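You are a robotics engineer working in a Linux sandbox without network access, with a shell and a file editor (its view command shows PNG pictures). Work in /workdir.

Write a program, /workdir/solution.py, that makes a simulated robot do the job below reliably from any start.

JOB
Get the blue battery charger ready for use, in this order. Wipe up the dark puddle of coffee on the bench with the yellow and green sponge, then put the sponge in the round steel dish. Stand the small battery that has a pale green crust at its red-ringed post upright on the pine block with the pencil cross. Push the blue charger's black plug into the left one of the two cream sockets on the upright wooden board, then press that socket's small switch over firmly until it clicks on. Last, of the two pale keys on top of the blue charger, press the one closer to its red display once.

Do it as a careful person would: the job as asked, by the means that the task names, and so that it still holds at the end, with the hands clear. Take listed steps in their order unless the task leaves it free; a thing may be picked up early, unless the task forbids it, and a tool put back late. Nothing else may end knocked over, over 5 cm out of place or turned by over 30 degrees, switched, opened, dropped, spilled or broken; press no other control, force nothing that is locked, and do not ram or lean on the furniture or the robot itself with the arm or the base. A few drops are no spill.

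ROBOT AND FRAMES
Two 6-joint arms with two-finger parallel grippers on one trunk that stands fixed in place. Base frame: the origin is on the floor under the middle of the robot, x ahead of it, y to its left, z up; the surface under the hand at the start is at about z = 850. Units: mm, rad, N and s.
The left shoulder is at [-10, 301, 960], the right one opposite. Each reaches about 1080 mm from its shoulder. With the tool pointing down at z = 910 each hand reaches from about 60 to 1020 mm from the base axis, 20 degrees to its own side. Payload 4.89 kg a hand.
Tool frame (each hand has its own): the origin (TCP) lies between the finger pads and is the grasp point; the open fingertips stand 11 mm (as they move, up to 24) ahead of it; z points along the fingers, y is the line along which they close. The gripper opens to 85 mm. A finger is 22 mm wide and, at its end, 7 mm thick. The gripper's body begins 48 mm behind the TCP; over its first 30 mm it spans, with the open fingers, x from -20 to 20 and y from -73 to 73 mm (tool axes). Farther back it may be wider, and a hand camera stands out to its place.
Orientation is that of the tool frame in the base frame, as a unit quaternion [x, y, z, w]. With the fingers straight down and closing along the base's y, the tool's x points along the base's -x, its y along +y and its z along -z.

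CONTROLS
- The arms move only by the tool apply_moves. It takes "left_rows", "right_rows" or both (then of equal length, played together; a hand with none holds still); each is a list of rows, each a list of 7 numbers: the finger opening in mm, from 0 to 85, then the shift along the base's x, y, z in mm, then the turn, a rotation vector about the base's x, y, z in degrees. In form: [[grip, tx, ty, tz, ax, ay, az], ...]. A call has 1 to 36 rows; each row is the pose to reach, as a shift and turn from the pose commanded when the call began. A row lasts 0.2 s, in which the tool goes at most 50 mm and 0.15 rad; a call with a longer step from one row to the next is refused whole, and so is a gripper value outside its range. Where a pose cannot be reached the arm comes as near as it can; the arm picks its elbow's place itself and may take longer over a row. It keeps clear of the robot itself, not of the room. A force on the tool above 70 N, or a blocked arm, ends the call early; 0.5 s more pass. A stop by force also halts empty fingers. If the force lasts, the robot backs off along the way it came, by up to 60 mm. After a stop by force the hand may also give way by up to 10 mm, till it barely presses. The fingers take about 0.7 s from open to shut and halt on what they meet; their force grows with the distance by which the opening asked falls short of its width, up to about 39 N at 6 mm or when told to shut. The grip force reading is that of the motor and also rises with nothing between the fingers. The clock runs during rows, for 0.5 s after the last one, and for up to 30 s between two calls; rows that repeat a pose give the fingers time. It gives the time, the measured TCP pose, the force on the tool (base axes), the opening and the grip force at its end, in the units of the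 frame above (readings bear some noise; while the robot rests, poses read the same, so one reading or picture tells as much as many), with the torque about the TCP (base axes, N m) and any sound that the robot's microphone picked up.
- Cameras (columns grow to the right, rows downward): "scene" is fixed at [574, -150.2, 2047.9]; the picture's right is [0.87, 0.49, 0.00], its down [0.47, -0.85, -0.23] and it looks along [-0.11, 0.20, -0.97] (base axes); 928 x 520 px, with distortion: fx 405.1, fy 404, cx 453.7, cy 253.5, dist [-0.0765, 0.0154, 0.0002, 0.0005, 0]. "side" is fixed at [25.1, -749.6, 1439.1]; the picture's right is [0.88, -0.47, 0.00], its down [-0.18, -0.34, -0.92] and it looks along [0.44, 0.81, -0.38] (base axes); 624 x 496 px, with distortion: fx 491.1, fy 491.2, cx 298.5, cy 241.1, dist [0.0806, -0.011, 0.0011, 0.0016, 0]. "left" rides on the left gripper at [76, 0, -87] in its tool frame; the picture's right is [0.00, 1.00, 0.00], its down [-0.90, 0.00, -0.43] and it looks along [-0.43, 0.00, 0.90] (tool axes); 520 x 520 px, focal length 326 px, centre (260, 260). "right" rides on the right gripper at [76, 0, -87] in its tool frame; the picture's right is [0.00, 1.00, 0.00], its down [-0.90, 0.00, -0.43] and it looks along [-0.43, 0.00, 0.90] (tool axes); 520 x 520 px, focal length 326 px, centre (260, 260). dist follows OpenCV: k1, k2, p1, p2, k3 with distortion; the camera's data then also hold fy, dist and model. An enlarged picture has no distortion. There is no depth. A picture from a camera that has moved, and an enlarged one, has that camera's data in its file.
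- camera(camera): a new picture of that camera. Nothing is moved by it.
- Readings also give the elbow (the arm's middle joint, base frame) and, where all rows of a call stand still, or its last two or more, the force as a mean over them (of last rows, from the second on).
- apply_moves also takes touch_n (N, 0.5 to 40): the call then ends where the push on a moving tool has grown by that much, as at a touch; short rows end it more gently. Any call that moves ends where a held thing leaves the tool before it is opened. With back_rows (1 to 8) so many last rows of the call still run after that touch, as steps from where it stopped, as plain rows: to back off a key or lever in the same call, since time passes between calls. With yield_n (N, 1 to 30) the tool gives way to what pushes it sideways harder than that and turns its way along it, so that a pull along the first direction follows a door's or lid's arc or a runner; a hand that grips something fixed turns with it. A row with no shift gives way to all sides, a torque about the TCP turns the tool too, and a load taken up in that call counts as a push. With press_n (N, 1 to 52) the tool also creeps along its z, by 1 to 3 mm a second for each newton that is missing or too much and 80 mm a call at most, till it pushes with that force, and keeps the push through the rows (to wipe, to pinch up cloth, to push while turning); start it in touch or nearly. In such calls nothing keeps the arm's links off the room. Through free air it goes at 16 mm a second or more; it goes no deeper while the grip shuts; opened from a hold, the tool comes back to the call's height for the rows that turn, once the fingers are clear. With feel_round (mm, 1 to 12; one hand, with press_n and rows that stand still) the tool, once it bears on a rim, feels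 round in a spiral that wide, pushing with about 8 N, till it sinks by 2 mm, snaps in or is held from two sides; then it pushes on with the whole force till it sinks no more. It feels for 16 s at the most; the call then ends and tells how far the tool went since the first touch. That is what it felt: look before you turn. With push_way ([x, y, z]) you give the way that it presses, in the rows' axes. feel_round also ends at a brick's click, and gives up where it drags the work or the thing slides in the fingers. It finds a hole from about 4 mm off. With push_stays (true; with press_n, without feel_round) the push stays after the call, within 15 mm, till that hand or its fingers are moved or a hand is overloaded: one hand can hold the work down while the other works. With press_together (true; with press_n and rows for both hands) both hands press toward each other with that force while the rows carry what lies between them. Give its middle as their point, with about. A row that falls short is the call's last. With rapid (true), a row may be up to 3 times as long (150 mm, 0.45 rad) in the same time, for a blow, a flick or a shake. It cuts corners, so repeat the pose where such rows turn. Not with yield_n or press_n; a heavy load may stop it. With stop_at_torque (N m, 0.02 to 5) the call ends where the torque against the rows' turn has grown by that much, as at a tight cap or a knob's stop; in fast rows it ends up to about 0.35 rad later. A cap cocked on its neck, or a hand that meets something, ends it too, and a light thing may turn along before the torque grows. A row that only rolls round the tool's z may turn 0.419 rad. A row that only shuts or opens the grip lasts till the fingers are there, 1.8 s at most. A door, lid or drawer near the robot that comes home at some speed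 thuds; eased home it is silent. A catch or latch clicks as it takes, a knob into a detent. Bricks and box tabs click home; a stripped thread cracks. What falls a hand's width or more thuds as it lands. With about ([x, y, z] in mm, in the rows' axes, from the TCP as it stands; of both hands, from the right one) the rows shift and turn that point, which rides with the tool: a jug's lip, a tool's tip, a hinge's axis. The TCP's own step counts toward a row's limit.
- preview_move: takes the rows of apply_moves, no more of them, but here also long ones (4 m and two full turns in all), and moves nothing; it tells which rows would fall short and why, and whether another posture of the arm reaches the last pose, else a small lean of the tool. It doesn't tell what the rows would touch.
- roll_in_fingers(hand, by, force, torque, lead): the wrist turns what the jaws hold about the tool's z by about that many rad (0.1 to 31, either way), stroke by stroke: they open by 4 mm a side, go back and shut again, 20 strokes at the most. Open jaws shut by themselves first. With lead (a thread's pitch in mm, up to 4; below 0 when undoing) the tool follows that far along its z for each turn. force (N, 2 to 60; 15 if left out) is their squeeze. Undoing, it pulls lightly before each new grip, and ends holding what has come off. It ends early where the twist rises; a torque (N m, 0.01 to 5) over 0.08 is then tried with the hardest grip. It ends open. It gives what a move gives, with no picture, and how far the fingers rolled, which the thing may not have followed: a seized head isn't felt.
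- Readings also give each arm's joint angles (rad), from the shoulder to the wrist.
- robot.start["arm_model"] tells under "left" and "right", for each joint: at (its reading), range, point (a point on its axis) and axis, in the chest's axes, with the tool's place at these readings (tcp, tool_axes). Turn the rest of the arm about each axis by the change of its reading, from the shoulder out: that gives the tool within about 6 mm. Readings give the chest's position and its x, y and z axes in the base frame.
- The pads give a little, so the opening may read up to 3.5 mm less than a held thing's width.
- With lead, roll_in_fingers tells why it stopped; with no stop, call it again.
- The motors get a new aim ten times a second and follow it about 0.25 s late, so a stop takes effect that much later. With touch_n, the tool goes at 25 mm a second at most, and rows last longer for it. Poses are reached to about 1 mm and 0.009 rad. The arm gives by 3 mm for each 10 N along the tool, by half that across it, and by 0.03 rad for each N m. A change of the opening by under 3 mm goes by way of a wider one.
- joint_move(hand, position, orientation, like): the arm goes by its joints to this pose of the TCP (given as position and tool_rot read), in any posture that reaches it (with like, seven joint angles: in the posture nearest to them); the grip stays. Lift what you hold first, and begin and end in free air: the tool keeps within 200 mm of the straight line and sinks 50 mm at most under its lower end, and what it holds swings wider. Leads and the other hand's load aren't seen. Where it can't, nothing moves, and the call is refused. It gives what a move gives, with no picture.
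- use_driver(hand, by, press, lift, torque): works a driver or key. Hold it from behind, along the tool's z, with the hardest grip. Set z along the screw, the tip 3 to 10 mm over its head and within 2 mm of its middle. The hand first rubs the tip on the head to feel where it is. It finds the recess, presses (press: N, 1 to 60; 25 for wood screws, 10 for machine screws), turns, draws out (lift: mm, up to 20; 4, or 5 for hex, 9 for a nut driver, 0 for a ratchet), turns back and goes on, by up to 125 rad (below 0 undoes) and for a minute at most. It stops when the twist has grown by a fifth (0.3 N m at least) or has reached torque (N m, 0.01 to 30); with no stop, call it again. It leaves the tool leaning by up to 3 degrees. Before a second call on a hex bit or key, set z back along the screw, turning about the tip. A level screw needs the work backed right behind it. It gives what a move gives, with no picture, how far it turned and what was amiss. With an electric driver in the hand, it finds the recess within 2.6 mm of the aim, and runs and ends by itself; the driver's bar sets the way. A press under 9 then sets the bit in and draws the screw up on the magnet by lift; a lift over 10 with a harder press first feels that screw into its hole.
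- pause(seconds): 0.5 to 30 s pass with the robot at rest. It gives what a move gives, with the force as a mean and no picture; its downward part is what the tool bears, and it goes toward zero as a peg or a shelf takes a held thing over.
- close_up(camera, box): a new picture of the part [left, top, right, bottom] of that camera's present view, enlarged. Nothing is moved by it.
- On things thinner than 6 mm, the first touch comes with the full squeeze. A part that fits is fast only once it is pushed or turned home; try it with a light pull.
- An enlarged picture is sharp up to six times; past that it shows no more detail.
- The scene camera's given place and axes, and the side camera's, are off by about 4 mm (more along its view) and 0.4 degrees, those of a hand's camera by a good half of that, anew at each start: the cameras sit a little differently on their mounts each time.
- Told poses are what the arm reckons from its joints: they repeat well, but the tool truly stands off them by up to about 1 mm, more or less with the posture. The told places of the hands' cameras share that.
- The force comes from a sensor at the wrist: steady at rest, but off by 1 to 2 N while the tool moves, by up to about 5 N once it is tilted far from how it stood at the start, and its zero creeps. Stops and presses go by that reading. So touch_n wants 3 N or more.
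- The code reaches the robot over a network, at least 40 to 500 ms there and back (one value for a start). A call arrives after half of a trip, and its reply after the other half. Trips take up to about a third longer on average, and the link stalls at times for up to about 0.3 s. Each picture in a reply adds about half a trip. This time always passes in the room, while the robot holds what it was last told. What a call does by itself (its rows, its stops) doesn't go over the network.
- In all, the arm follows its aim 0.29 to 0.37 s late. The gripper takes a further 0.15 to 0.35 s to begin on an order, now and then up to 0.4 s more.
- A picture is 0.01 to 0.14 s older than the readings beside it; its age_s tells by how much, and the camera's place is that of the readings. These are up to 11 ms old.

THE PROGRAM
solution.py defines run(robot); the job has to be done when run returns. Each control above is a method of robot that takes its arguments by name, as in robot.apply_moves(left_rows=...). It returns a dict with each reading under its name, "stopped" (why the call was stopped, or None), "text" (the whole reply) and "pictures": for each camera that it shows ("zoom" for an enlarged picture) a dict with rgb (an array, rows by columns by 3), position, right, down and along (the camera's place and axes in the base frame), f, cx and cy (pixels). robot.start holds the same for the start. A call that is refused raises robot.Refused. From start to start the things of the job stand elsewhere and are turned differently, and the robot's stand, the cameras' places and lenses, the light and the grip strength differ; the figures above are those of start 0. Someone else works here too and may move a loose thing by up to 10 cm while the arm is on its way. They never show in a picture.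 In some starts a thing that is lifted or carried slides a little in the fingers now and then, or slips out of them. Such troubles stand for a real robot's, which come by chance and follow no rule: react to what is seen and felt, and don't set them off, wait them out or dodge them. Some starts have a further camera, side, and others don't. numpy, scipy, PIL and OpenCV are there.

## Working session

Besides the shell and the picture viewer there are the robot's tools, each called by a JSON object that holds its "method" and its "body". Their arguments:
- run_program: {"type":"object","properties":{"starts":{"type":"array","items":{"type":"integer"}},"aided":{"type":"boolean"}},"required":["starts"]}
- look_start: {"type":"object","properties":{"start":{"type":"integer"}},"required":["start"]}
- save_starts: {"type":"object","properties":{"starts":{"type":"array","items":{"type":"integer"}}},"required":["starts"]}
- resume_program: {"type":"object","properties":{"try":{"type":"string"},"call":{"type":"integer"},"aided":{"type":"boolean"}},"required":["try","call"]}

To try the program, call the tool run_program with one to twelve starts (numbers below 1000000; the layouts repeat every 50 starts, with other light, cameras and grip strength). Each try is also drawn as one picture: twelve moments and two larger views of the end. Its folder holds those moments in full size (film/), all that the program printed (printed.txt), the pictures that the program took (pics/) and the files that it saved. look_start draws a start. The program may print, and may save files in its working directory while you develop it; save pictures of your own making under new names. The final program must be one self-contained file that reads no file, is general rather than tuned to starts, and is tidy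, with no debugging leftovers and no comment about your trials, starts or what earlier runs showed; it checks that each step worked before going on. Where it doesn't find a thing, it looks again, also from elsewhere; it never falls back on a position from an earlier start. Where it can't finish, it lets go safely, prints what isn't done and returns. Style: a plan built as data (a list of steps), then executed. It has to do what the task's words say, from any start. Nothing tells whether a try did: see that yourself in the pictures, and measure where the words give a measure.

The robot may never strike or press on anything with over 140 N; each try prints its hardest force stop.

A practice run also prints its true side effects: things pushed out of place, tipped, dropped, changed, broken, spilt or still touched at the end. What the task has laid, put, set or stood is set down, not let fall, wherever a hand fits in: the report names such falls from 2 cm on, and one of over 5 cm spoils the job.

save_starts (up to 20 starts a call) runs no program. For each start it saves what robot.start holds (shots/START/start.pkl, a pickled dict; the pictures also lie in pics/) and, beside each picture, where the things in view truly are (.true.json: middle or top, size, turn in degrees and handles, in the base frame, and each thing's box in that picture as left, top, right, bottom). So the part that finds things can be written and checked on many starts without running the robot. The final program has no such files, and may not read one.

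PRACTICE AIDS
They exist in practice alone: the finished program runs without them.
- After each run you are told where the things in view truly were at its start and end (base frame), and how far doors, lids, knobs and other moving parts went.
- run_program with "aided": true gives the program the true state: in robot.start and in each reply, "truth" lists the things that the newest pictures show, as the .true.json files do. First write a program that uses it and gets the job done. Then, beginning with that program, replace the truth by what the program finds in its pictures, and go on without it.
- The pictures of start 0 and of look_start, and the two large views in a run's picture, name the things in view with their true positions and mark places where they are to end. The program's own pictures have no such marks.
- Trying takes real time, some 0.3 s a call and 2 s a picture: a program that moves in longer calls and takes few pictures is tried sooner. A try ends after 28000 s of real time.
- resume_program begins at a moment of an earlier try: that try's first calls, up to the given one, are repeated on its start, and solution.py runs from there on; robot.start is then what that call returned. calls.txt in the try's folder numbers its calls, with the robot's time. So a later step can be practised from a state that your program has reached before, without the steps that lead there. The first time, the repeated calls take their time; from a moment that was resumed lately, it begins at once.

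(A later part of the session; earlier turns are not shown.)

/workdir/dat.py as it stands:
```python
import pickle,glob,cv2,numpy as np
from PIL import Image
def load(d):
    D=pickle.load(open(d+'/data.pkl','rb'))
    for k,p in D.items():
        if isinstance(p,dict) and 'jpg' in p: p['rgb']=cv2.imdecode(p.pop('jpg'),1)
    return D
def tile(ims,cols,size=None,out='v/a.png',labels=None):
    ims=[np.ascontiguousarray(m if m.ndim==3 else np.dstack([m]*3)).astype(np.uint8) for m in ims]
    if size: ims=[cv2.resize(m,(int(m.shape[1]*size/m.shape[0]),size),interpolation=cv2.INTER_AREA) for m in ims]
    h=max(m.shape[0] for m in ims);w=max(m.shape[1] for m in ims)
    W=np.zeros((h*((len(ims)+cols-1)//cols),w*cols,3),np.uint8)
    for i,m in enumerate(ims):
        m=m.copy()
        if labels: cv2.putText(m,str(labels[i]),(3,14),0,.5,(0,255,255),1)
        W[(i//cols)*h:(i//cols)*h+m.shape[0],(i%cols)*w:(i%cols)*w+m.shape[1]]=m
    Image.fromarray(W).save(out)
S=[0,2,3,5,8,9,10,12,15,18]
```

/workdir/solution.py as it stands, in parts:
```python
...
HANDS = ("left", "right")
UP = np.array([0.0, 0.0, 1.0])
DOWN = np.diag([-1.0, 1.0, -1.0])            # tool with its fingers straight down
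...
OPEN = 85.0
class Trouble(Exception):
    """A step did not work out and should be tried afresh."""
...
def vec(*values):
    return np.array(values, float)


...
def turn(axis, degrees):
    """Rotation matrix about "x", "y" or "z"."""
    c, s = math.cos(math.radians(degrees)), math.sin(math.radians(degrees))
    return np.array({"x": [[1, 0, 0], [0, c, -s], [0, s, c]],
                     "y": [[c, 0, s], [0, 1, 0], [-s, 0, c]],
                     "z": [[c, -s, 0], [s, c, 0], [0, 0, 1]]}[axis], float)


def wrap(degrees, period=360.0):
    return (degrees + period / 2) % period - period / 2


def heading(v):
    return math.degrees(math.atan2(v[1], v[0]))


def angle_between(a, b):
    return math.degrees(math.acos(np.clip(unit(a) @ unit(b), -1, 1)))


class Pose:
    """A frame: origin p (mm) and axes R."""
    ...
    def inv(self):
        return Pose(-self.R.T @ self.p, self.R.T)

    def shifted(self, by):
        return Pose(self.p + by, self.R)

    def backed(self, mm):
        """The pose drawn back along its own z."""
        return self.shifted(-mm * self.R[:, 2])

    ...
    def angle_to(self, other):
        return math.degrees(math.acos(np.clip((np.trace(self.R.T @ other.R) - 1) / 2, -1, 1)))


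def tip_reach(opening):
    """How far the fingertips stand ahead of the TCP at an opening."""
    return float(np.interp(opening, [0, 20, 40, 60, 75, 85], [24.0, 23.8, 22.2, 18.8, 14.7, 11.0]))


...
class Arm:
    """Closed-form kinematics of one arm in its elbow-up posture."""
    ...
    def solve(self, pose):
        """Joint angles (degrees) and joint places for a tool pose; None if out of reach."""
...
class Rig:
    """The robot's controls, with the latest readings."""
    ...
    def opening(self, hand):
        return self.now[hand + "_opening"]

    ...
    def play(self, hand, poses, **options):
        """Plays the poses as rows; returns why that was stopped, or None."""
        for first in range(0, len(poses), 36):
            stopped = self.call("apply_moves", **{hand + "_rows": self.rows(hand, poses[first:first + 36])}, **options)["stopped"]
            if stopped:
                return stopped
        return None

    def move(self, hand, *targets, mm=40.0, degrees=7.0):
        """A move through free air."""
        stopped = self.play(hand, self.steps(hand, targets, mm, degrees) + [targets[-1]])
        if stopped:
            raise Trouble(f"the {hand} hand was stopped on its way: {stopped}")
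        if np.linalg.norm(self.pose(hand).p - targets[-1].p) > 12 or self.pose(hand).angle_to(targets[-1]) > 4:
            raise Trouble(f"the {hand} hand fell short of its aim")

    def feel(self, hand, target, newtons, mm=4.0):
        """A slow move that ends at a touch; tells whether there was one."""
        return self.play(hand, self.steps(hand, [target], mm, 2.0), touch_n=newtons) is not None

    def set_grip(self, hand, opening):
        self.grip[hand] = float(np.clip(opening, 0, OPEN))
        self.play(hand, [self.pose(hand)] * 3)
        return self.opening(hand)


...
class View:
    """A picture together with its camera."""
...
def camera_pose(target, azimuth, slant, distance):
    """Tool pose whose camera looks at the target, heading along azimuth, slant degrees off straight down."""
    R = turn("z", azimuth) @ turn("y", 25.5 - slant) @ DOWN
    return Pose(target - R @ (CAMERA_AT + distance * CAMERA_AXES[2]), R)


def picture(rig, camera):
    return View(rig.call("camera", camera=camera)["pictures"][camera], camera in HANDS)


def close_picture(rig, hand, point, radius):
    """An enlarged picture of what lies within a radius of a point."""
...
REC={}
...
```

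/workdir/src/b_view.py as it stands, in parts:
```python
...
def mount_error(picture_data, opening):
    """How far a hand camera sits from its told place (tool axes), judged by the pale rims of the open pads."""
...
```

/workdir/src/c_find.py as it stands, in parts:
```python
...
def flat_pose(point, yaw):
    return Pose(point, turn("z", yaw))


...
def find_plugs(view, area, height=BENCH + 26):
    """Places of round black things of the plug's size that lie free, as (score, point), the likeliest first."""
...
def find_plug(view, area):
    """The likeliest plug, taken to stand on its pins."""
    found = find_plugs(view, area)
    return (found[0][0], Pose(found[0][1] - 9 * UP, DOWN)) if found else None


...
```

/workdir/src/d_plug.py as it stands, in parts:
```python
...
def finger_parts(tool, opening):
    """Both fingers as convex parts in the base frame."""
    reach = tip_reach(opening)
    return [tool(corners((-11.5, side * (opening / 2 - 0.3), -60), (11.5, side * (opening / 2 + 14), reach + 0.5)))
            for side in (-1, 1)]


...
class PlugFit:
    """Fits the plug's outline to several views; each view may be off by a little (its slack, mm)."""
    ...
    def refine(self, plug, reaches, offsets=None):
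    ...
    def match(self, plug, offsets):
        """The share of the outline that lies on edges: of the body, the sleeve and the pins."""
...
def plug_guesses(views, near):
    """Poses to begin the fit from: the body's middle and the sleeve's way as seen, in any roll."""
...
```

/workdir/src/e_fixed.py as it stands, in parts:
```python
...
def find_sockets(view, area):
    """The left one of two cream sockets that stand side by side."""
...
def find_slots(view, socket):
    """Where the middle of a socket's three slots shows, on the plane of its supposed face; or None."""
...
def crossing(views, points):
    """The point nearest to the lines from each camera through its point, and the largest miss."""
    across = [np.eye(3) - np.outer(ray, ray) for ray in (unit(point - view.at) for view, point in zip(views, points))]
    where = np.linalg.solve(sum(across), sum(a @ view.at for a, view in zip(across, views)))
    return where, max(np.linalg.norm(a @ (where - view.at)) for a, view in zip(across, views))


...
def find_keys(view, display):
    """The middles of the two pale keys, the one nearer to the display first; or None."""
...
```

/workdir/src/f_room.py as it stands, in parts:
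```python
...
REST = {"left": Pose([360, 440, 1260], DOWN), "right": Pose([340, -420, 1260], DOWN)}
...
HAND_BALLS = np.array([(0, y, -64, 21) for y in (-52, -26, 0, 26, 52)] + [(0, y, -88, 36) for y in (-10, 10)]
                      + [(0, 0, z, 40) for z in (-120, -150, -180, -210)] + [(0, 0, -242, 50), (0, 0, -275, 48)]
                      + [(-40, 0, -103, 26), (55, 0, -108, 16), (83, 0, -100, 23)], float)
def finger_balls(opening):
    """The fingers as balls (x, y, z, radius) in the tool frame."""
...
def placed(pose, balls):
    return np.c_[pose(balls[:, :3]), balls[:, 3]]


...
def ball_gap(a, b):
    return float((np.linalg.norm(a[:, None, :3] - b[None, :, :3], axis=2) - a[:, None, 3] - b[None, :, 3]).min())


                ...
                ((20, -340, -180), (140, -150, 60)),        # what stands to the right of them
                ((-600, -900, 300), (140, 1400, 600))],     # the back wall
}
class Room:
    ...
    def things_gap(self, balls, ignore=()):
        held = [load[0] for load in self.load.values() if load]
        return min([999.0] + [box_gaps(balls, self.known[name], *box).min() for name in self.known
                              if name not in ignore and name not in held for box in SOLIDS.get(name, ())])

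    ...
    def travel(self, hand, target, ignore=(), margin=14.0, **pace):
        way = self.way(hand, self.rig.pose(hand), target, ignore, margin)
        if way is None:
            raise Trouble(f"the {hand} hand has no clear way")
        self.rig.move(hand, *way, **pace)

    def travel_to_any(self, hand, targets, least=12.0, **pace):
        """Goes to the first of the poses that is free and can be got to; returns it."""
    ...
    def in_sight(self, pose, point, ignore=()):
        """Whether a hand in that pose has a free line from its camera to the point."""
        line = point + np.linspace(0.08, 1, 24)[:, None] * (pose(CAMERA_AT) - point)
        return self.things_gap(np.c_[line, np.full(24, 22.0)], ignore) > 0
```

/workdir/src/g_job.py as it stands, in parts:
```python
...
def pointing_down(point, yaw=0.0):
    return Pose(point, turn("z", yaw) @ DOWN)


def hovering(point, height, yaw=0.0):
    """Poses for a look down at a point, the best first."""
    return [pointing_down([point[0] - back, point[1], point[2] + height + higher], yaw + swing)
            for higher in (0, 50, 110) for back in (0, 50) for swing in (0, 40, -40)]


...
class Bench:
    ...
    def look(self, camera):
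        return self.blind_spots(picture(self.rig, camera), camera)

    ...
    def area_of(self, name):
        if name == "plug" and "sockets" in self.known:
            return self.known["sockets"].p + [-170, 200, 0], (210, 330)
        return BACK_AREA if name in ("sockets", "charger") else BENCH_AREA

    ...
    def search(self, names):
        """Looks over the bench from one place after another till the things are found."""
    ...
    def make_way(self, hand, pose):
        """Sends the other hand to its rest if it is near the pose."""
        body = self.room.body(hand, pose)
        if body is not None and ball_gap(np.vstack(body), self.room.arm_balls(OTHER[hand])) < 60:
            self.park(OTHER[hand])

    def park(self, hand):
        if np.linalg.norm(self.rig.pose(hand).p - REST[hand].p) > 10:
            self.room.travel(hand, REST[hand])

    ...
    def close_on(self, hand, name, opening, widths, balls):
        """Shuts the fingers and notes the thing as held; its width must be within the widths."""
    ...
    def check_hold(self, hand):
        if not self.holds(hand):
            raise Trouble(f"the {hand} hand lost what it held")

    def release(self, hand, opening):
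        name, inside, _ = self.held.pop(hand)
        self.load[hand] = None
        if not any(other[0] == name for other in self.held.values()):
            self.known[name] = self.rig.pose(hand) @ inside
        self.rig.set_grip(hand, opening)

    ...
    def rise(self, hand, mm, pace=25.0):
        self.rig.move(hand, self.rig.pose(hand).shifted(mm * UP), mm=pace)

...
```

```bash
cd /workdir && ls -la src && wc -l src/* && tail -5 src/h_steps.py && cat build.sh
```

```text
total 104
drwxr-xr-x 2 agent agent  4096 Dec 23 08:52 .
drwxr-xr-x 8 agent agent  4096 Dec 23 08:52 ..
-rw-r--r-- 1 agent agent  9629 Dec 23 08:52 a_core.py
-rw-r--r-- 1 agent agent 11353 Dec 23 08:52 b_view.py
-rw-r--r-- 1 agent agent 10582 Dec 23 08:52 c_find.py
-rw-r--r-- 1 agent agent  8587 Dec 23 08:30 d_plug.py
-rw-r--r-- 1 agent agent  5282 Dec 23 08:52 e_fixed.py
-rw-r--r-- 1 agent agent  8326 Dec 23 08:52 f_room.py
-rw-r--r-- 1 agent agent 11515 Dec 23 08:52 g_job.py
-rw-r--r-- 1 agent agent 10436 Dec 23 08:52 h_steps.py
-rw-r--r-- 1 agent agent  1461 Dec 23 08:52 z_run.py
  237 src/a_core.py
  220 src/b_view.py
  208 src/c_find.py
  154 src/d_plug.py
   96 src/e_fixed.py
  165 src/f_room.py
  233 src/g_job.py
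  200 src/h_steps.py
   37 src/z_run.py
 1550 total
        (_, battery), view = self.locate("right", "battery", height=190)
        block = find_block(view, (battery.p, 180))
        distance, angle = apart(battery, self.known["block"])
        if battery.p[2] < BENCH + BLOCK_SIZE[2] + BATTERY_SIZE[2] - 1 or distance > 16 or angle > 12:
            raise Trouble("the battery does not stand well on the block")
#!/bin/bash
# usage: build.sh [extra dev files]
cd /workdir; cat src/[a-z]_*.py "$@" > solution.py; python3 -m py_compile solution.py && wc -l solution.py
```

```bash
cd /workdir && cat > src/i_power.py <<'E'


# ---------------------------------------------------------------- the plug, the switch and the key

PINS_DOWN = np.diag([1.0, -1.0, -1.0])
PLUG_BALLS = np.array([(0, 0, -12.7, 20), (0, 0, 8, 14), (28, 0, -12.7, 8)], float)
BODY_WIDTH, SLEEVE_WIDTH = 35.5, 11.0
BODY_OPENING, SLEEVE_OPENING = 54.0, 32.0


def body_grasp(lean, spin, flip):
    """Tool pose in the plug's frame: across its round body from behind, leaning away from the sleeve."""
    tips = Pose([4, 0, -2.5 - 11 * math.sin(math.radians(lean))], turn("y", lean) @ turn("z", flip))
    return Pose(R=turn("z", spin)) @ tips.backed(tip_reach(BODY_WIDTH))


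def sleeve_grasp(lean, roll, flip):
    """Tool pose in the plug's frame: across the sleeve, leaning toward the lead."""
    along = 20.5 + 8 * math.sin(math.radians(lean)) + 11 * math.cos(math.radians(lean))
    R = turn("x", roll) @ turn("y", -lean) @ turn("z", flip)
    return Pose(PLUG_MIDDLE + [along, 0, 0], R).backed(tip_reach(SLEEVE_WIDTH) - 8)


BODY_GRASPS = [(0.3 * abs(lean - 40) + 0.25 * abs(spin), body_grasp(lean, spin, flip))
               for lean in (40, 33, 48, 55) for spin in (0, 15, -15, 30, -30) for flip in (0, 180)]


def slant_of(pose):
    return angle_between(pose.R[:, 2], -UP)


def hands_gap(left, right):
    """The gap between both hands at a hand-over, their fingers counting as a little thinner."""
    def balls(pose, opening):
        return placed(pose, np.vstack([finger_balls(opening) - [0, 0, 0, 4], HAND_BALLS]))
    return ball_gap(balls(left, SLEEVE_OPENING), balls(right, BODY_OPENING))


class Job(Chores):
    """The plug, the switch and the key."""

    socket_measured = False
    plug_left_in = False

    def view_along(self, hand, point, way, radius, distance=250.0):
        """An enlarged view of a point, from the free place that looks most nearly along a way."""
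        def direction(angles):
            return turn("z", angles[0]) @ turn("y", -angles[1]) @ -UP
        angles = sorted(((azimuth, slant) for azimuth in range(-150, 151, 15) for slant in (10, 23, 36, 48, 60, 72)),
                        key=lambda pair: angle_between(direction(pair), way))
        poses = (camera_pose(point, *pair, distance + further) for pair in angles for further in (0, 70))
        self.room.travel_to_any(hand, (pose for pose in poses if self.room.in_sight(pose, point, ("plug", "sockets"))), 22.0)
        return close_picture(self.rig, hand, point, radius)

    def measure_socket(self):
        """Finds the left socket's slots from two places, and makes sure that its neighbour is on its right."""
        for distance in (210, 260, 320):
            rough, views = self.known["sockets"], [[], []]
            for side in (55, -55):
                pose = camera_pose(rough.p + [0, side, -10], 0, 72, distance)
                self.make_way("right", pose)
                self.room.travel("right", pose)
                views[0].append(close_picture(self.rig, "right", rough.p, 55))
                views[1].append(picture(self.rig, "right"))
            slots = [find_slots(view, rough) for view in views[0]]
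            pair = find_sockets(views[1][1], (rough.p, 130))
            if pair and all(point is not None for point in slots):
                point, miss = crossing(views[0], slots)
                if miss < 1.5 and np.linalg.norm(point - pair[1].p) < 40:
                    self.known["sockets"], self.socket_measured = Pose(point, FACING), True
                    return
            self.search(["sockets"])
        raise Trouble("could not make out the socket's slots")

    def measure_lying_plug(self):
        """The full pose of the plug on the bench."""
        doubted = []
        for _ in range(4):
            if "plug" not in self.known:
                self.search(["plug"])
            last = self.known.pop("plug").p
            self.room.travel_to_any("right", hovering([*last[:2], BENCH], 270))
            places = [point for _, point in find_plugs(self.look("right"), (last, 190))
                      if all(np.linalg.norm(point - other) > 25 for other in doubted)]
            if not places:
                continue
            near = places[0]
            self.known["plug"] = Pose(near - 9 * UP, PINS_DOWN)
            views = [self.view_along("right", near, way, 62) for way in (vec(0.3, 1, -1), vec(1, 0, -1.2), vec(0.3, -1, -1))]
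            plug, score = PlugFit(views).best(plug_guesses(views, near))
            if score > 0.56:
                self.known["plug"] = plug
                return plug
            doubted.append(near)
        raise Trouble("could not make out how the plug lies")

    def measure_held_plug(self, hand):
        """Measures how the plug sits in a hand, with that hand's camera and two views from the other's."""
        name, inside, width = self.held[hand]
        tool = self.rig.pose(hand)
        plug = tool @ inside
        middle = plug(vec(4, 0, -6))
        across = plug.R[:, 1] * np.sign(plug.R[:, 1] @ vec(0.5, 1 if hand == "right" and False else -1, -0.3)) if hand == "right" else None
        if hand == "right":
            ways = [vec(0.45, -1, -0.35), vec(-0.1, -1, -0.55)]
        else:
            ways = [vec(1, 0.15, -0.5), vec(0.1, 1, -0.75)]
        views = [self.view_along(OTHER[hand], middle, way, 48) for way in ways]
        views.append(close_picture(self.rig, hand, middle, 48))
        self.check_hold(hand)
        pivot = tool(vec(0, 0, tip_reach(width) - 8))
        about = Pose(pivot, tool.R)
        guesses = [about @ Pose(R=turn("y", angle)) @ about.inv() @ plug for angle in (0, 12, -12, 25, -25)]
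        if hand == "left":
            guesses += [guess @ Pose(PLUG_MIDDLE, turn("x", roll)) @ Pose(-PLUG_MIDDLE)
                        for guess in guesses[:3] for roll in (20, -20, 45, -45)]
        fit = PlugFit(views, finger_parts(tool, width), [2.0, 2.0, 0.4])
        plug, score = fit.best(guesses)
        if score < 0.5:
            plug, score = fit.best([guess.shifted(shift) for guess in guesses[:5] for shift in np.r_[7 * tool.R.T[::2], -7 * tool.R.T[::2]]])
        if score < 0.45:
            raise Trouble(f"could not make out how the plug sits in the {hand} hand")
        inside = tool.inv() @ plug
        self.held[hand], self.load[hand] = (name, inside, width), (name, placed(inside, PLUG_BALLS))
        return plug

    def fits_socket(self, grasp):
        """Whether a hand that holds the plug like this can bring it home."""
        home = self.known["sockets"] @ grasp
        body = self.room.body("right", home, BODY_OPENING)
        return (body is not None and self.room.things_gap(body[1], ("plug",)) > 6
                and self.room.things_gap(body[0], ("plug",)) > -2
                and self.room.gap("right", self.known["sockets"].backed(80) @ grasp, ("plug", "arm"), BODY_WIDTH) > 10)

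    def approach_gap(self, hand, pose, opening, ignore=("plug", "arm")):
        return min(self.room.gap(hand, pose.backed(back), ignore, opening) for back in (0, 35, 75))

    def direct_grasp(self, plug):
        """A grasp of the lying plug with which the right hand can also push it in, or None."""
        options = []
        for cost, grasp in BODY_GRASPS:
            pose = plug @ grasp
            if slant_of(pose) < 58 and self.approach_gap("right", pose, BODY_OPENING) > 10 and self.fits_socket(grasp):
                arm, home = self.rig.arms["right"], self.known["sockets"] @ grasp
                swing = abs(arm.solve(pose)["yaw"] - arm.solve(home)["yaw"])
                if swing < 215:
                    options.append((cost + 0.06 * swing + 0.1 * slant_of(pose), len(options), grasp))
        return min(options)[2] if options else None

    def lifting_grasp(self, plug):
        """A grasp of the lying plug's sleeve, for the left hand, that leaves room for the right one."""
        partners = [grasp for cost, grasp in BODY_GRASPS if cost < 5 and self.fits_socket(grasp)]
        options = []
        for lean in (40, 30, 20, 10):
            for roll in range(-180, 180, 15):
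                for flip in (0, 180):
                    grasp = sleeve_grasp(lean, roll, flip)
                    pose = plug @ grasp
                    if slant_of(pose) < 50:
                        gap = self.approach_gap("left", pose, SLEEVE_OPENING)
                        room = max(hands_gap(grasp, partner) for partner in partners) if gap > 5 else 0
                        meeting = self.meeting(grasp, pose, partners) if room > 9 else None
                        if meeting:
                            options.append((min(gap, 14) + min(room, 14) - 0.1 * slant_of(pose) - 0.05 * meeting[0]
                                            - 0.2 * abs(pose.R[2, 1]) * 57, len(options), grasp))
        if not options:
            raise Trouble("neither hand can get at the plug")
        return max(options)[2]

    def meeting(self, grasp, now, partners):
        """Where the left hand, which holds the plug by a grasp, can offer it to the right: (cost, its pose), or None."""
        partners = [partner for partner in partners if hands_gap(grasp, partner) > 9][:4]
        arm, options = self.rig.arms["left"], []
        yaw = arm.solve(now)["yaw"]
        for way in range(30, 181, 30):
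            for pitch in (-20, 0, 20):
                for roll in range(-100, 101, 20):
                    R = turn("z", way) @ turn("y", pitch) @ turn("x", roll) @ PINS_DOWN
                    for partner in partners:
                        slants = [slant_of(Pose(R=R @ held.R)) for held in (grasp, partner)]
                        if max(slants) < 62:
                            options.append((sum(slants) + max(slants) + 0.3 * abs(way - 100), len(options), R, partner))
        found = []
        for cost, _, R, partner in sorted(options)[:60]:
            for place in ((-85, 235, 25), (-70, 290, 70)):
                plug = Pose(self.known["sockets"].p + place, R)
                left, right = plug @ grasp, plug @ partner
                if (self.room.gap("left", left, ("plug", "arm"), SLEEVE_WIDTH) > 20
                        and self.approach_gap("right", right, BODY_OPENING) > 20
                        and ball_gap(self.room.body("left", left)[1], self.room.body("right", right)[1]) > 12):
                    found.append((cost + 0.5 * abs(arm.solve(left)["yaw"] - yaw), len(found), left))
                    break
            if len(found) == 4:
                break
        return min(found)[::2] if found else None

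    def grasp_plug(self, hand, plug, grasp, opening, widths, blockers=()):
        """Brings the fingers round the plug, with a last look at it on the way, and shuts them."""
        self.room.travel(hand, (plug @ grasp).backed(75), ignore=("plug",))
        fit = PlugFit([close_picture(self.rig, hand, plug(PLUG_MIDDLE), 60)], blockers, [3.0])
        seen, offsets = fit.refine(plug, (4.0, 3.0, 2.0, 1.5, 1.0))
        shift = seen(PLUG_MIDDLE) + offsets[0] @ fit.views[0].axes[:2] - plug(PLUG_MIDDLE)
        shift -= fit.views[0].axes[2] * (shift @ fit.views[0].axes[2])
        if fit.match(seen, offsets)[0] < 0.4 or np.linalg.norm(shift) > 7:
            raise Trouble("the plug is no longer where it was")
        self.known["plug"] = plug = plug.shifted(shift)
        self.rig.set_grip(hand, opening)
        self.rig.move(hand, (plug @ grasp).backed(38), mm=15)
        if self.rig.feel(hand, plug @ grasp, 6.0) and np.linalg.norm(self.rig.pose(hand).p - (plug @ grasp).p) > 4:
            self.rig.move(hand, (plug @ grasp).backed(75), mm=15)
            raise Trouble("the fingers met something on their way round the plug")
        self.close_on(hand, "plug", 0, widths, PLUG_BALLS)

    def take_plug(self):
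        self.park("left")
        plug = self.measure_lying_plug()
        grasp = self.direct_grasp(plug)
        if grasp is not None:
            hand = "right"
            self.grasp_plug(hand, plug, grasp, BODY_OPENING, (31, 39))
        else:
            hand, grasp = "left", self.lifting_grasp(plug)
            self.park("right")
            self.grasp_plug(hand, plug, grasp, SLEEVE_OPENING, (6, 16))
        self.rise(hand, 135, pace=14.0)
        self.check_hold(hand)

    def hand_over(self):
        partners = [grasp for cost, grasp in sorted(BODY_GRASPS, key=lambda pair: pair[0]) if self.fits_socket(grasp)]
        for _ in range(3):
            meeting = self.meeting(self.held["left"][1].inv(), self.rig.pose("left"), partners)
            if meeting is None:
                break
            self.make_way("left", meeting[1])
            self.room.travel("left", meeting[1], mm=20, degrees=5)
            plug = self.measure_held_plug("left")
            left = self.rig.pose("left")
            for grasp in partners:
                pose = plug @ grasp
                if (hands_gap(left, pose) > 6 and self.approach_gap("right", pose, BODY_OPENING) > 12
                        and ball_gap(self.room.body("left", left)[1], self.room.body("right", pose)[1]) > 10):
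                    self.grasp_plug("right", plug, grasp, BODY_OPENING, (31, 39), finger_parts(left, self.rig.opening("left")))
                    return
        raise Trouble("the hands cannot meet at the plug")

    def insert_plug(self):
        socket = self.known["sockets"]
        for _ in range(3):
            before = self.held["right"][1]
            stage = socket.backed(80) @ before.inv()
            self.make_way("right", stage)
            self.room.travel("right", stage, mm=20, degrees=5)
            self.measure_held_plug("right")
            if before.angle_to(self.held["right"][1]) < 7:
                break
        grasp = self.held["right"][1].inv()
        self.rig.move("right", socket.backed(45) @ grasp, mm=12, degrees=3)
        self.rig.move("right", socket.backed(PIN_LENGTH + 3) @ grasp, mm=8)
        self.rig.play("right", [self.rig.pose("right")] * 3, press_n=30.0, push_way=[1, 0, 0], feel_round=4.0)
        self.check_hold("right")
        short = -socket.inv()((self.rig.pose("right") @ self.held["right"][1]).p)[2]
        if short > 8:
            self.rig.move("right", socket.backed(80) @ grasp, mm=10)
            raise Trouble("the pins did not find the slots")
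        self.release("right", BODY_OPENING)
        self.plug_left_in = True
        self.rig.move("right", self.rig.pose("right").backed(70), mm=12)

    def plug_in(self):
        if not self.socket_measured:
            self.measure_socket()
        if not self.held and not self.plug_left_in:
            self.take_plug()
        if "left" in self.held:
            if "right" not in self.held:
                self.hand_over()
            self.release("left", SLEEVE_OPENING)
            self.rig.move("left", self.rig.pose("left").backed(90), mm=15)
            self.rig.set_grip("left", OPEN)
            self.park("left")
        if "right" in self.held:
            self.insert_plug()

    def switch_on(self):
        socket = self.known["sockets"]
        R = turn("y", -25) @ DOWN

        def tips_at(across, back=0.0):
            return Pose(socket(LEVER_PIVOT + [9, across, -19]), R).backed(tip_reach(0) + back)
        self.park("left")
        self.room.travel("right", tips_at(30, 70))
        self.rig.set_grip("right", 0)
        close_picture(self.rig, "right", socket(LEVER_PIVOT), 60)
        self.rig.move("right", tips_at(30), mm=12)
        self.rig.feel("right", tips_at(-6), 25.0, mm=3.0)
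        self.rig.move("right", tips_at(22), mm=10)
        self.rig.move("right", tips_at(22, 70), mm=20)
        self.rig.set_grip("right", OPEN)
        close_picture(self.rig, "right", socket(LEVER_PIVOT), 60)

    def press_key(self):
        self.park("right")
        display = self.known["charger"].p
        self.room.travel_to_any("left", hovering(display + [10, -30, 0], 130))
        keys = find_keys(close_picture(self.rig, "left", display, 120), display)
        if keys is None:
            raise Trouble("could not make out the two keys")
        yaw = wrap(heading(keys[0] - keys[1]) - 90, 180)
        top = pointing_down(keys[0], yaw).backed(tip_reach(0))
        self.room.travel("left", top.backed(60))
        self.rig.set_grip("left", 0)
        self.rig.move("left", top.backed(9), mm=12)
        poses = [top.backed(back) for back in np.arange(7.5, -9, -1.5)] + [top.backed(0), top.backed(12), top.backed(25)]
        self.rig.play("left", poses, touch_n=7.0, back_rows=3)
        self.rig.move("left", top.backed(110), mm=25)
        self.rig.set_grip("left", OPEN)
        close_picture(self.rig, "left", display, 120)
E
sed -i '/across = plug.R\[:, 1\] \* np.sign/d' src/i_power.py
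python3 - <<'E'
s=open('/workdir/src/f_room.py').read()
s=s.replace('''                ((-600, -900, 300)''','''                ((35, 70, 20), (140, 400, 300)),            # the leads to the left of them
                ((-600, -900, 300)''')
open('/workdir/src/f_room.py','w').write(s)
E
cat > dev.py <<'E'


import pickle, time, sys, traceback, base64
CALLS=[0]; NPIC=[0]; REC={}; VERBOSE=True
_call=Rig.call
def call(self,name,**k):
    r=_call(self,name,**k); CALLS[0]+=1
    who=' < '.join(f.name for f in traceback.extract_stack()[-2:1:-1] if f.name not in('call','play','attempt','run','<module>','_attempt','<listcomp>'))[:70]
    if r.get('pictures'):
        cam=list(r['pictures'])[0]; p=dict(r['pictures'][cam]); p['jpg']=cv2.imencode('.png',p.pop('rgb'))[1]
        p['cam']=k['camera']; p['err']=self.camera_error.get(k['camera']); p['who']=who
        p['tool']={h:(self.pose(h).p,self.pose(h).R,self.opening(h)) for h in HANDS}; p['truth']=r.get('truth'); REC[CALLS[0]]=p
        LOG.write(f"{CALLS[0]} pic {k['camera']} {who}\n")
    else:
        h='left' if 'left_rows' in k else 'right'
        ex={a:b for a,b in r.items() if not a.startswith(('left','right','chest')) and a not in('t','text','stopped','truth','pictures') and b}
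        opt={a:b for a,b in k.items() if not a.endswith('_rows') or a=='back_rows'}
        LOG.write(f"{CALLS[0]} t{r['t']} {h[0]} {r[h+'_position']} F{r[h+'_contact_force']} o{r[h+'_opening']}/{r[h+'_finger_force']} {opt or ''} {who} {'STOP '+r['stopped'][:110] if r['stopped'] else ''} {str(ex)[:300] if ex else ''}\n")
        if 'feel_round' in k or 'back_rows' in k or k.get('touch_n',0)>20: LOG.write('   TEXT '+' | '.join(l for l in r['text'].split('\n') if not l.startswith(('left','right','chest')))[:900]+'\n')
    LOG.flush()
    return r
Rig.call=call
def note(*a): LOG.write('   # '+' '.join(str(np.round(x,2)) if isinstance(x,(float,np.ndarray,np.floating)) else str(x) for x in a)+'\n'); LOG.flush()
_best=PlugFit.best
def best(self,g,keep=4):
    p,s=_best(self,g,keep); note('fit',float(s),self.match(p,self.offsets),p.p,'z',p.R[:,2],'x',p.R[:,0],'vs first guess',p.angle_to(g[0]),p.p-g[0].p,'off',np.abs(self.offsets).max(1))
    REC['fit%d'%CALLS[0]]={'p':p.p,'R':p.R,'off':self.offsets,'blk':self.blockers,'at':[v.at for v in self.views]}
    return p,s
PlugFit.best=best
_print=print
def print(*a): _print(*a); note(*a)
_attempt=attempt
def freeze(o):
    if isinstance(o,Pose): return ('POSE',o.p,o.R)
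    if isinstance(o,dict): return {k:freeze(v) for k,v in o.items()}
    if isinstance(o,(list,tuple)): return type(o)(freeze(v) for v in o)
    return o
def thaw(o):
    if isinstance(o,tuple) and len(o)==3 and isinstance(o[0],str) and o[0]=='POSE': return Pose(o[1],o[2])
    if isinstance(o,dict): return {k:thaw(v) for k,v in o.items()}
    if isinstance(o,(list,tuple)): return type(o)(thaw(v) for v in o)
    return o
STATES={}
def dump(job,tag):
    STATES[CALLS[0]]=(tag,pickle.dumps({'job':freeze({k:v for k,v in job.__dict__.items() if k not in('rig','room')}),'grip':dict(job.rig.grip),'err':job.rig.camera_error,'arms':{h:a.__dict__ for h,a in job.rig.arms.items()}}))
    pickle.dump(STATES,open('states.pkl','wb')); note('STATE',tag,'call',CALLS[0],'t',job.rig.now['t'])
for _n in('take_plug','hand_over','insert_plug'):
    def _w(f,n):
        def g(self,*a,**k): dump(self,n); return f(self,*a,**k)
        return g
    setattr(Job,_n,_w(getattr(Job,_n),_n))
def attempt(job,step):
    dump(job,step['do'])
    try: ok=_attempt(job,step)
    finally: pickle.dump(REC,open('data.pkl','wb'))
    if step['do']=='look_round': note({k:v.p.round().tolist() for k,v in job.known.items()},job.rig.camera_error)
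    return ok
RESUME=None
_run=run
def run(robot):
    global LOG, Job
    LOG=open('log.txt','w')
    if RESUME:
        st=pickle.loads(base64.b64decode(RESUME[1])); CALLS[0]=RESUME[2]
        def arm_init(self,start,hand): self.__dict__.update(st['arms'][hand])
        Arm.__init__=arm_init
        init=Job.__init__
        def job_init(self,robot):
            init(self,robot); d=thaw(st['job']); self.known.update(d.pop('known')); self.load.update(d.pop('load')); self.__dict__.update(d)
            self.rig.grip=st['grip']; self.rig.camera_error=st['err']
        Job.__init__=job_init
        names=[s['do'] for s in PLAN]; del PLAN[:names.index(RESUME[0] if RESUME[0] in names else 'plug_in')]
    _run(robot)
E
cat > resume.py <<'E'
# usage: resume.py RUNDIR TAG [nth] [extra.py] : builds solution.py to resume at that state
import sys,pickle,base64,subprocess
S=pickle.load(open(f'runs/{sys.argv[1]}/states.pkl','rb')); hits=[(c,v) for c,v in S.items() if v[0]==sys.argv[2]]
c,(tag,blob)=hits[int(sys.argv[3]) if len(sys.argv)>3 else 0]
open('/tmp/res.py','w').write(f'RESUME=({tag!r},{base64.b64encode(blob).decode()!r},{c})\n')
subprocess.run(['./build.sh','dev.py','/tmp/res.py']+sys.argv[4:]); print('call',c)
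E
./build.sh dev.py
cat > t12.py <<'E'
exec(''.join(open(f).read() for f in sorted(__import__('glob').glob('src/*.py'))))
from dat import *
import time,pickle
class Rob: pass
for s in S:
    r=Rob(); r.start=pickle.load(open(f'shots/{s}/start.pkl','rb')); r.start['left_position']=REST['left'].p; r.start['right_position']=REST['right'].p
    J=Job(r); D=load(f'runs/003_start{s}'); T=D['truth']; t=T['blue charger plug']
    e=mount_error(D['sr'],85.1)[0]; V=[View(D['plug%d'%i],e) for i in range(4) if (s,i) not in((0,1),(8,2),(8,3))]
    plug,sc=PlugFit(V).best(plug_guesses(V,np.array(t['centre'])+[5,-8,6]))
    J.known['sockets']=Pose(np.array(T['inner bench outlet']['centre'])+[-18,0,-17.5],FACING)
    J.known['charger']=flat_pose(np.array(T['rate key']['centre'])+[51,35,2],118)
    b=T['marked pine block']; J.known['block']=flat_pose([*b['centre'][:2],885],b['yaw']); J.known['battery']=J.known['block'].shifted(94*UP)
    t0=time.time(); g=J.direct_grasp(plug); t1=time.time()
    try: l=J.lifting_grasp(plug); ls='lift slant %.0f z %s'%(slant_of(plug@l),l.R[:,2].round(2))
    except Trouble as e: ls=str(e)
    print(s,'gland %.0f tilt %.0f'%(heading(plug.R[:,0]),slant_of(plug)),'direct',g and (g.R[:,2].round(2),g.R[1,1].round(1),round(slant_of(plug@g))),ls,round(t1-t0,1),round(time.time()-t1,1),sum(J.fits_socket(g) for _,g in BODY_GRASPS),find_plug(View(D['sr'],e) if not isinstance(e,Exception) else View(D['sr']),J.area_of('plug'))[1].p[:2].round()-plug.p[:2].round())
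E
python3 t12.py
```

```text
1940 solution.py
0 gland -99 tilt 12 direct (array([ 0.64, -0.37,  0.67]), np.float64(0.9), 44) lift slant 10 z [-0.17 -0.25  0.95] 0.0 0.6 25 [ 3. -6.]Traceback (most recent call last):
  File "/workdir/t12.py", line 16, in <module>
    print(s,'gland %.0f tilt %.0f'%(heading(plug.R[:,0]),slant_of(plug)),'direct',g and (g.R[:,2].round(2),g.R[1,1].round(1),round(slant_of(plug@g))),ls,round(t1-t0,1),round(time.time()-t1,1),sum(J.fits_socket(g) for _,g in BODY_GRASPS),find_plug(View(D['sr'],e) if not isinstance(e,Exception) else View(D['sr']),J.area_of('plug'))[1].p[:2].round()-plug.p[:2].round())
                                                                                                                                                                                                                                                                                         ^
NameError: name 'e' is not defined
```

```bash
cd /workdir && sed -i 's/except Trouble as e: ls=str(e)/except Trouble as x: ls=str(x)/; s/View(D\[.sr.\],e) if not isinstance(e,Exception) else View(D\[.sr.\])/View(D["sr"],e)/' t12.py && python3 t12.py | sed 's/np.float64//; s/array//'
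```

```text
0 gland -99 tilt 12 direct (([ 0.64, -0.37,  0.67]), (0.9), 44) lift slant 10 z [-0.17 -0.25  0.95] 0.1 1.0 25 [ 3. -6.]
2 gland 41 tilt 23 direct (([0.64, 0.  , 0.77]), (1.0), 33) neither hand can get at the plug 0.1 0.1 26 [0. 7.]
3 gland 74 tilt 10 direct (([0.54, 0.  , 0.84]), (1.0), 29) lift slant 17 z [-0.17  0.    0.98] 0.1 0.7 30 [2. 2.]
5 gland -144 tilt 58 direct None lift slant 6 z [-0.17 -0.85  0.49] 0.0 1.5 30 [  2. -12.]
8 gland 87 tilt 1 direct (([0.64, 0.  , 0.77]), (1.0), 40) lift slant 10 z [-0.17  0.    0.98] 0.1 1.1 30 [171. 240.]
9 gland 58 tilt 17 direct (([0.64, 0.  , 0.77]), (1.0), 34) lift slant 18 z [-0.17 -0.25  0.95] 0.1 0.7 25 [2. 8.]
10 gland -107 tilt 29 direct (([ 0.56, -0.32,  0.77]), (0.9), 32) lift slant 12 z [-0.17 -0.49  0.85] 0.1 1.5 25 [ 3. -4.]
12 gland -171 tilt 33 direct None lift slant 9 z [-0.17 -0.49  0.85] 0.0 0.9 26 [ 7. -2.]
15 gland 173 tilt 64 direct None lift slant 9 z [-0.17 -0.85  0.49] 0.0 1.1 30 [-2. -8.]
18 gland -144 tilt 56 direct None lift slant 12 z [-0.17 -0.85  0.49] 0.0 1.1 30 [ -1. -12.]
```

{"method": "run_program", "body": {"starts": [3,5,8,2], "aided": true}}

```text
start 3: the program ran to its end; ended at 294 s after 158 calls; force stops 0; side effects: sponge tipped; sponge was dropped, not set down; sponge was let fall 8 cm into its place; picture: runs/006_start3/film.png
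truly, at the start (base frame, mm): sponge middle [284.0, 411.0, 866.0]; steel parts dish middle [448.0, 388.0, 871.0], turned 100.0 degrees; gate battery middle [495.0, -240.0, 897.0], turned -87.0 degrees; marked pine block middle [370.0, -23.0, 867.0], turned 0.0 degrees; blue charger plug middle [553.0, 86.0, 871.0], turned 165.0 degrees; inner bench outlet middle [648.0, -200.0, 1003.0], turned -90.0 degrees; inner bench outlet switch middle [625.0, -195.0, 1033.0], turned to 0.0 degrees (shut 0.0, open 48.0); rate key middle [781.0, 324.0, 940.0], slid to -0.0 (shut 0.0, open 2.0); blue charger mains cord middle [700.0, 186.0, 921.0]; outer bench outlet switch middle [625.0, -295.0, 1033.0], turned to 0.0 degrees (shut 0.0, open 48.0); start key middle [764.0, 303.0, 940.0], slid to -0.0 (shut 0.0, open 2.0); cartridge fuse middle [384.0, -120.0, 857.0], turned -80.0 degrees; cartridge fuse middle [384.0, -195.0, 857.0], turned -105.0 degrees
truly, at the end (base frame, mm): sponge middle [543.0, 384.0, 894.0]; steel parts dish middle [448.0, 388.0, 871.0], turned 100.0 degrees; gate battery middle [495.0, -240.0, 897.0], turned -87.0 degrees; marked pine block middle [370.0, -23.0, 867.0], turned 0.0 degrees; blue charger plug middle [553.0, 86.0, 871.0], turned 165.0 degrees; inner bench outlet middle [648.0, -200.0, 1003.0], turned -90.0 degrees; inner bench outlet switch middle [625.0, -195.0, 1033.0], turned to 0.0 degrees (shut 0.0, open 48.0); rate key middle [781.0, 324.0, 940.0], slid to -0.0 (shut 0.0, open 2.0); spray bottle trigger middle [275.0, -623.0, 1075.0], turned to -0.0 degrees (shut 0.0, open 20.0); outer bench outlet switch middle [625.0, -295.0, 1033.0], turned to 0.0 degrees (shut 0.0, open 48.0); wire brush middle [400.0, -450.0, 870.0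], turned -85.0 degrees; alarm battery middle [510.0, -450.0, 897.0], turned -98.0 degrees; degreaser spray middle [275.0, -660.0, 985.0], turned -90.0 degrees
truly, parts that move: inner bench outlet switch turns from 0 (shut) to 48 (open) degrees: 0 at the start, 0 to 0 on the way, 0 at the end; rate key slides from 0 (shut) to 2 (open) mm: -0 at the start, -0 to -0 on the way, -0 at the end; outer bench outlet switch turns from 0 (shut) to 48 (open) degrees: 0 at the start, 0 to 0 on the way, 0 at the end; start key slides from 0 (shut) to 2 (open) mm: -0 at the start, -0 to -0 on the way, -0 at the end; blue charger black clamp lever turns from 0 (shut) to 28 (open) degrees: -0 at the start, -0 to -0 on the way, -0 at the end; blue charger red clamp lever turns from 0 (shut) to 28 (open) degrees: -0 at the start, -0 to -0 on the way, -0 at the end; multimeter dial turns from 0 (shut) to 180 (open) degrees: 0 at the start, 0 to 0 on the way, 0 at the end; spray bottle trigger turns from 0 (shut) to 20 (open) degrees: -0 at the start, -0 to -0 on the way, -0 at the end
Trying to put the sponge in the dish: the dish does not stay in its place.
Trying to put the sponge in the dish: the dish does not stay in its place.
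Trying to put the sponge in the dish: the dish does not stay in its place.
Trying to put the sponge in the dish: the dish does not stay in its place.
Trying to put the sponge in the dish: the dish does not stay in its place.
Not done: put the sponge in the dish; stand the battery on the block; push the plug into the left socket; switch the socket on; press the key nearer the display; take the hands clear.

start 5: the program ran to its end; ended at 198 s after 130 calls; force stops 0; side effects: sponge tipped; picture: runs/006_start5/film.png
truly, at the start (base frame, mm): sponge middle [314.0, 263.0, 866.0]; steel parts dish middle [338.0, 556.0, 871.0], turned -62.0 degrees; gate battery middle [495.0, -240.0, 897.0], turned -87.0 degrees; marked pine block middle [301.0, 17.0, 867.0], turned -16.0 degrees; blue charger plug middle [552.0, 73.0, 869.0], turned -62.0 degrees; inner bench outlet middle [648.0, -200.0, 1003.0], turned -90.0 degrees; inner bench outlet switch middle [625.0, -195.0, 1033.0], turned to 0.0 degrees (shut 0.0, open 48.0); rate key middle [781.0, 324.0, 940.0], slid to -0.0 (shut 0.0, open 2.0); outer bench outlet switch middle [625.0, -295.0, 1033.0], turned to 0.0 degrees (shut 0.0, open 48.0); cartridge fuse middle [384.0, -120.0, 857.0], turned -80.0 degrees; cartridge fuse middle [384.0, -195.0, 857.0], turned -105.0 degrees
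truly, at the end (base frame, mm): sponge middle [429.0, 557.0, 896.0]; steel parts dish middle [338.0, 556.0, 871.0], turned -62.0 degrees; gate battery middle [495.0, -240.0, 897.0], turned -87.0 degrees; marked pine block middle [301.0, 17.0, 867.0], turned -16.0 degrees; blue charger plug middle [552.0, 73.0, 869.0], turned -62.0 degrees; inner bench outlet middle [648.0, -200.0, 1003.0], turned -90.0 degrees; inner bench outlet switch middle [625.0, -195.0, 1033.0], turned to 0.0 degrees (shut 0.0, open 48.0); rate key middle [781.0, 324.0, 940.0], slid to -0.0 (shut 0.0, open 2.0); spray bottle trigger middle [275.0, -623.0, 1075.0], turned to -0.0 degrees (shut 0.0, open 20.0); outer bench outlet switch middle [625.0, -295.0, 1033.0], turned to 0.0 degrees (shut 0.0, open 48.0); wire brush middle [400.0, -450.0, 870.0], turned -85.0 degrees; alarm battery middle [510.0, -450.0, 897.0], turned -98.0 degrees; degreaser spray middle [275.0, -660.0, 985.0], turned -90.0 degrees
truly, parts that move: inner bench outlet switch turns from 0 (shut) to 48 (open) degrees: 0 at the start, 0 to 0 on the way, 0 at the end; rate key slides from 0 (shut) to 2 (open) mm: -0 at the start, -0 to -0 on the way, -0 at the end; outer bench outlet switch turns from 0 (shut) to 48 (open) degrees: 0 at the start, 0 to 0 on the way, 0 at the end; start key slides from 0 (shut) to 2 (open) mm: -0 at the start, -0 to -0 on the way, -0 at the end; blue charger black clamp lever turns from 0 (shut) to 28 (open) degrees: -0 at the start, -0 to -0 on the way, -0 at the end; blue charger red clamp lever turns from 0 (shut) to 28 (open) degrees: -0 at the start, -0 to -0 on the way, -0 at the end; drill trigger slides from 0 (shut) to 7 (open) mm: -0 at the start, -0 to -0 on the way, -0 at the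 end; drill chuck turns from 0 (shut) to 360 (open) degrees: 0 at the start, 0 to 0 on the way, 0 at the end
Trying to put the sponge in the dish: the dish does not stay in its place.
Trying to put the sponge in the dish: the dish does not stay in its place.
Trying to put the sponge in the dish: the dish does not stay in its place.
Trying to put the sponge in the dish: the dish does not stay in its place.
Trying to put the sponge in the dish: the dish does not stay in its place.
Not done: put the sponge in the dish; stand the battery on the block; push the plug into the left socket; switch the socket on; press the key nearer the display; take the hands clear.

start 8: the program ran to its end; ended at 210 s after 134 calls; force stops 0; side effects: sponge tipped; sponge was dropped, not set down; sponge was let fall 8 cm into its place; picture: runs/006_start8/film.png
truly, at the start (base frame, mm): sponge middle [394.0, 221.0, 866.0]; steel parts dish middle [315.0, 524.0, 871.0], turned 143.0 degrees; gate battery middle [496.0, -120.0, 897.0], turned -104.0 degrees; marked pine block middle [332.0, 61.0, 867.0], turned -154.0 degrees; blue charger plug middle [498.0, 4.0, 871.0], turned 176.0 degrees; inner bench outlet middle [648.0, -200.0, 1003.0], turned -90.0 degrees; inner bench outlet switch middle [625.0, -195.0, 1033.0], turned to 0.0 degrees (shut 0.0, open 48.0); rate key middle [781.0, 324.0, 940.0], slid to -0.0 (shut 0.0, open 2.0); outer bench outlet switch middle [625.0, -295.0, 1033.0], turned to 0.0 degrees (shut 0.0, open 48.0)
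truly, at the end (base frame, mm): sponge middle [436.0, 529.0, 897.0]; steel parts dish middle [315.0, 524.0, 871.0], turned 143.0 degrees; gate battery middle [496.0, -120.0, 897.0], turned -104.0 degrees; marked pine block middle [332.0, 61.0, 867.0], turned -154.0 degrees; blue charger plug middle [442.0, 35.0, 871.0], turned 175.0 degrees; inner bench outlet middle [648.0, -200.0, 1003.0], turned -90.0 degrees; inner bench outlet switch middle [625.0, -195.0, 1033.0], turned to 0.0 degrees (shut 0.0, open 48.0); rate key middle [781.0, 324.0, 940.0], slid to -0.0 (shut 0.0, open 2.0); spray bottle trigger middle [275.0, -623.0, 1075.0], turned to -0.0 degrees (shut 0.0, open 20.0); outer bench outlet switch middle [625.0, -295.0, 1033.0], turned to 0.0 degrees (shut 0.0, open 48.0); wire brush middle [400.0, -450.0, 870.0], turned -85.0 degrees; alarm battery middle [510.0, -450.0, 897.0], turned -98.0 degrees; degreaser spray middle [275.0, -660.0, 985.0], turned -90.0 degrees
truly, parts that move: inner bench outlet switch turns from 0 (shut) to 48 (open) degrees: 0 at the start, 0 to 0 on the way, 0 at the end; rate key slides from 0 (shut) to 2 (open) mm: -0 at the start, -0 to -0 on the way, -0 at the end; outer bench outlet switch turns from 0 (shut) to 48 (open) degrees: 0 at the start, 0 to 0 on the way, 0 at the end; start key slides from 0 (shut) to 2 (open) mm: -0 at the start, -0 to -0 on the way, -0 at the end; blue charger black clamp lever turns from 0 (shut) to 28 (open) degrees: -0 at the start, -0 to -0 on the way, -0 at the end; blue charger red clamp lever turns from 0 (shut) to 28 (open) degrees: -0 at the start, -0 to -0 on the way, -0 at the end; drill trigger slides from 0 (shut) to 7 (open) mm: -0 at the start, -0 to -0 on the way, -0 at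 the end; drill chuck turns from 0 (shut) to 360 (open) degrees: 0 at the start, 0 to 0 on the way, 0 at the end
Trying to put the sponge in the dish: the dish does not stay in its place.
Trying to put the sponge in the dish: the dish does not stay in its place.
Trying to put the sponge in the dish: the dish does not stay in its place.
Trying to put the sponge in the dish: the dish does not stay in its place.
Trying to put the sponge in the dish: the dish does not stay in its place.
Not done: put the sponge in the dish; stand the battery on the block; push the plug into the left socket; switch the socket on; press the key nearer the display; take the hands clear.

start 2: the program ran to its end; ended at 250 s after 131 calls; force stops 0; side effects: sponge tipped; sponge was dropped, not set down; sponge was let fall 8 cm into its place; picture: runs/006_start2/film.png
truly, at the start (base frame, mm): sponge middle [388.0, 167.0, 866.0]; steel parts dish middle [297.0, 355.0, 871.0], turned -24.0 degrees; gate battery middle [510.0, -270.0, 897.0], turned -119.0 degrees; marked pine block middle [396.0, -12.0, 867.0], turned -141.0 degrees; blue charger plug middle [554.0, -91.0, 871.0], turned 135.0 degrees; inner bench outlet middle [648.0, -250.0, 1003.0], turned -90.0 degrees; inner bench outlet switch middle [625.0, -245.0, 1033.0], turned to 0.0 degrees (shut 0.0, open 48.0); rate key middle [781.0, 274.0, 940.0], slid to -0.0 (shut 0.0, open 2.0); outer bench outlet switch middle [625.0, -345.0, 1033.0], turned to 0.0 degrees (shut 0.0, open 48.0); cartridge fuse middle [384.0, -170.0, 857.0], turned -80.0 degrees; cartridge fuse middle [384.0, -245.0, 857.0], turned -105.0 degrees; wood chip middle [543.0, -45.0, 852.0], turned -120.0 degrees
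truly, at the end (base frame, mm): sponge middle [389.0, 353.0, 896.0]; steel parts dish middle [297.0, 355.0, 871.0], turned -24.0 degrees; gate battery middle [510.0, -270.0, 897.0], turned -119.0 degrees; marked pine block middle [396.0, -12.0, 867.0], turned -141.0 degrees; blue charger plug middle [554.0, -91.0, 871.0], turned 135.0 degrees; inner bench outlet middle [648.0, -250.0, 1003.0], turned -90.0 degrees; inner bench outlet switch middle [625.0, -245.0, 1033.0], turned to 0.0 degrees (shut 0.0, open 48.0); outer bench outlet switch middle [625.0, -345.0, 1033.0], turned to 0.0 degrees (shut 0.0, open 48.0); wire brush middle [400.0, -500.0, 870.0], turned -85.0 degrees; alarm battery middle [510.0, -500.0, 897.0], turned -98.0 degrees; degreaser spray middle [275.0, -710.0, 985.0], turned -90.0 degrees; cartridge fuse middle [384.0, -245.0, 857.0], turned -105.0 degrees
truly, parts that move: inner bench outlet switch turns from 0 (shut) to 48 (open) degrees: 0 at the start, 0 to 0 on the way, 0 at the end; rate key slides from 0 (shut) to 2 (open) mm: -0 at the start, -0 to -0 on the way, -0 at the end; outer bench outlet switch turns from 0 (shut) to 48 (open) degrees: 0 at the start, 0 to 0 on the way, 0 at the end; start key slides from 0 (shut) to 2 (open) mm: -0 at the start, -0 to -0 on the way, -0 at the end; blue charger black clamp lever turns from 0 (shut) to 28 (open) degrees: -0 at the start, -0 to -0 on the way, -0 at the end; blue charger red clamp lever turns from 0 (shut) to 28 (open) degrees: -0 at the start, -0 to -0 on the way, -0 at the end; multimeter dial turns from 0 (shut) to 180 (open) degrees: 0 at the start, 0 to 0 on the way, 0 at the end
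Trying to put the sponge in the dish: the dish does not stay in its place.
Trying to put the sponge in the dish: the dish does not stay in its place.
Trying to put the sponge in the dish: the dish does not stay in its place.
Trying to put the sponge in the dish: the dish does not stay in its place.
Trying to put the sponge in the dish: the dish does not stay in its place.
Not done: put the sponge in the dish; stand the battery on the block; push the plug into the left socket; switch the socket on; press the key nearer the display; take the hands clear.
```

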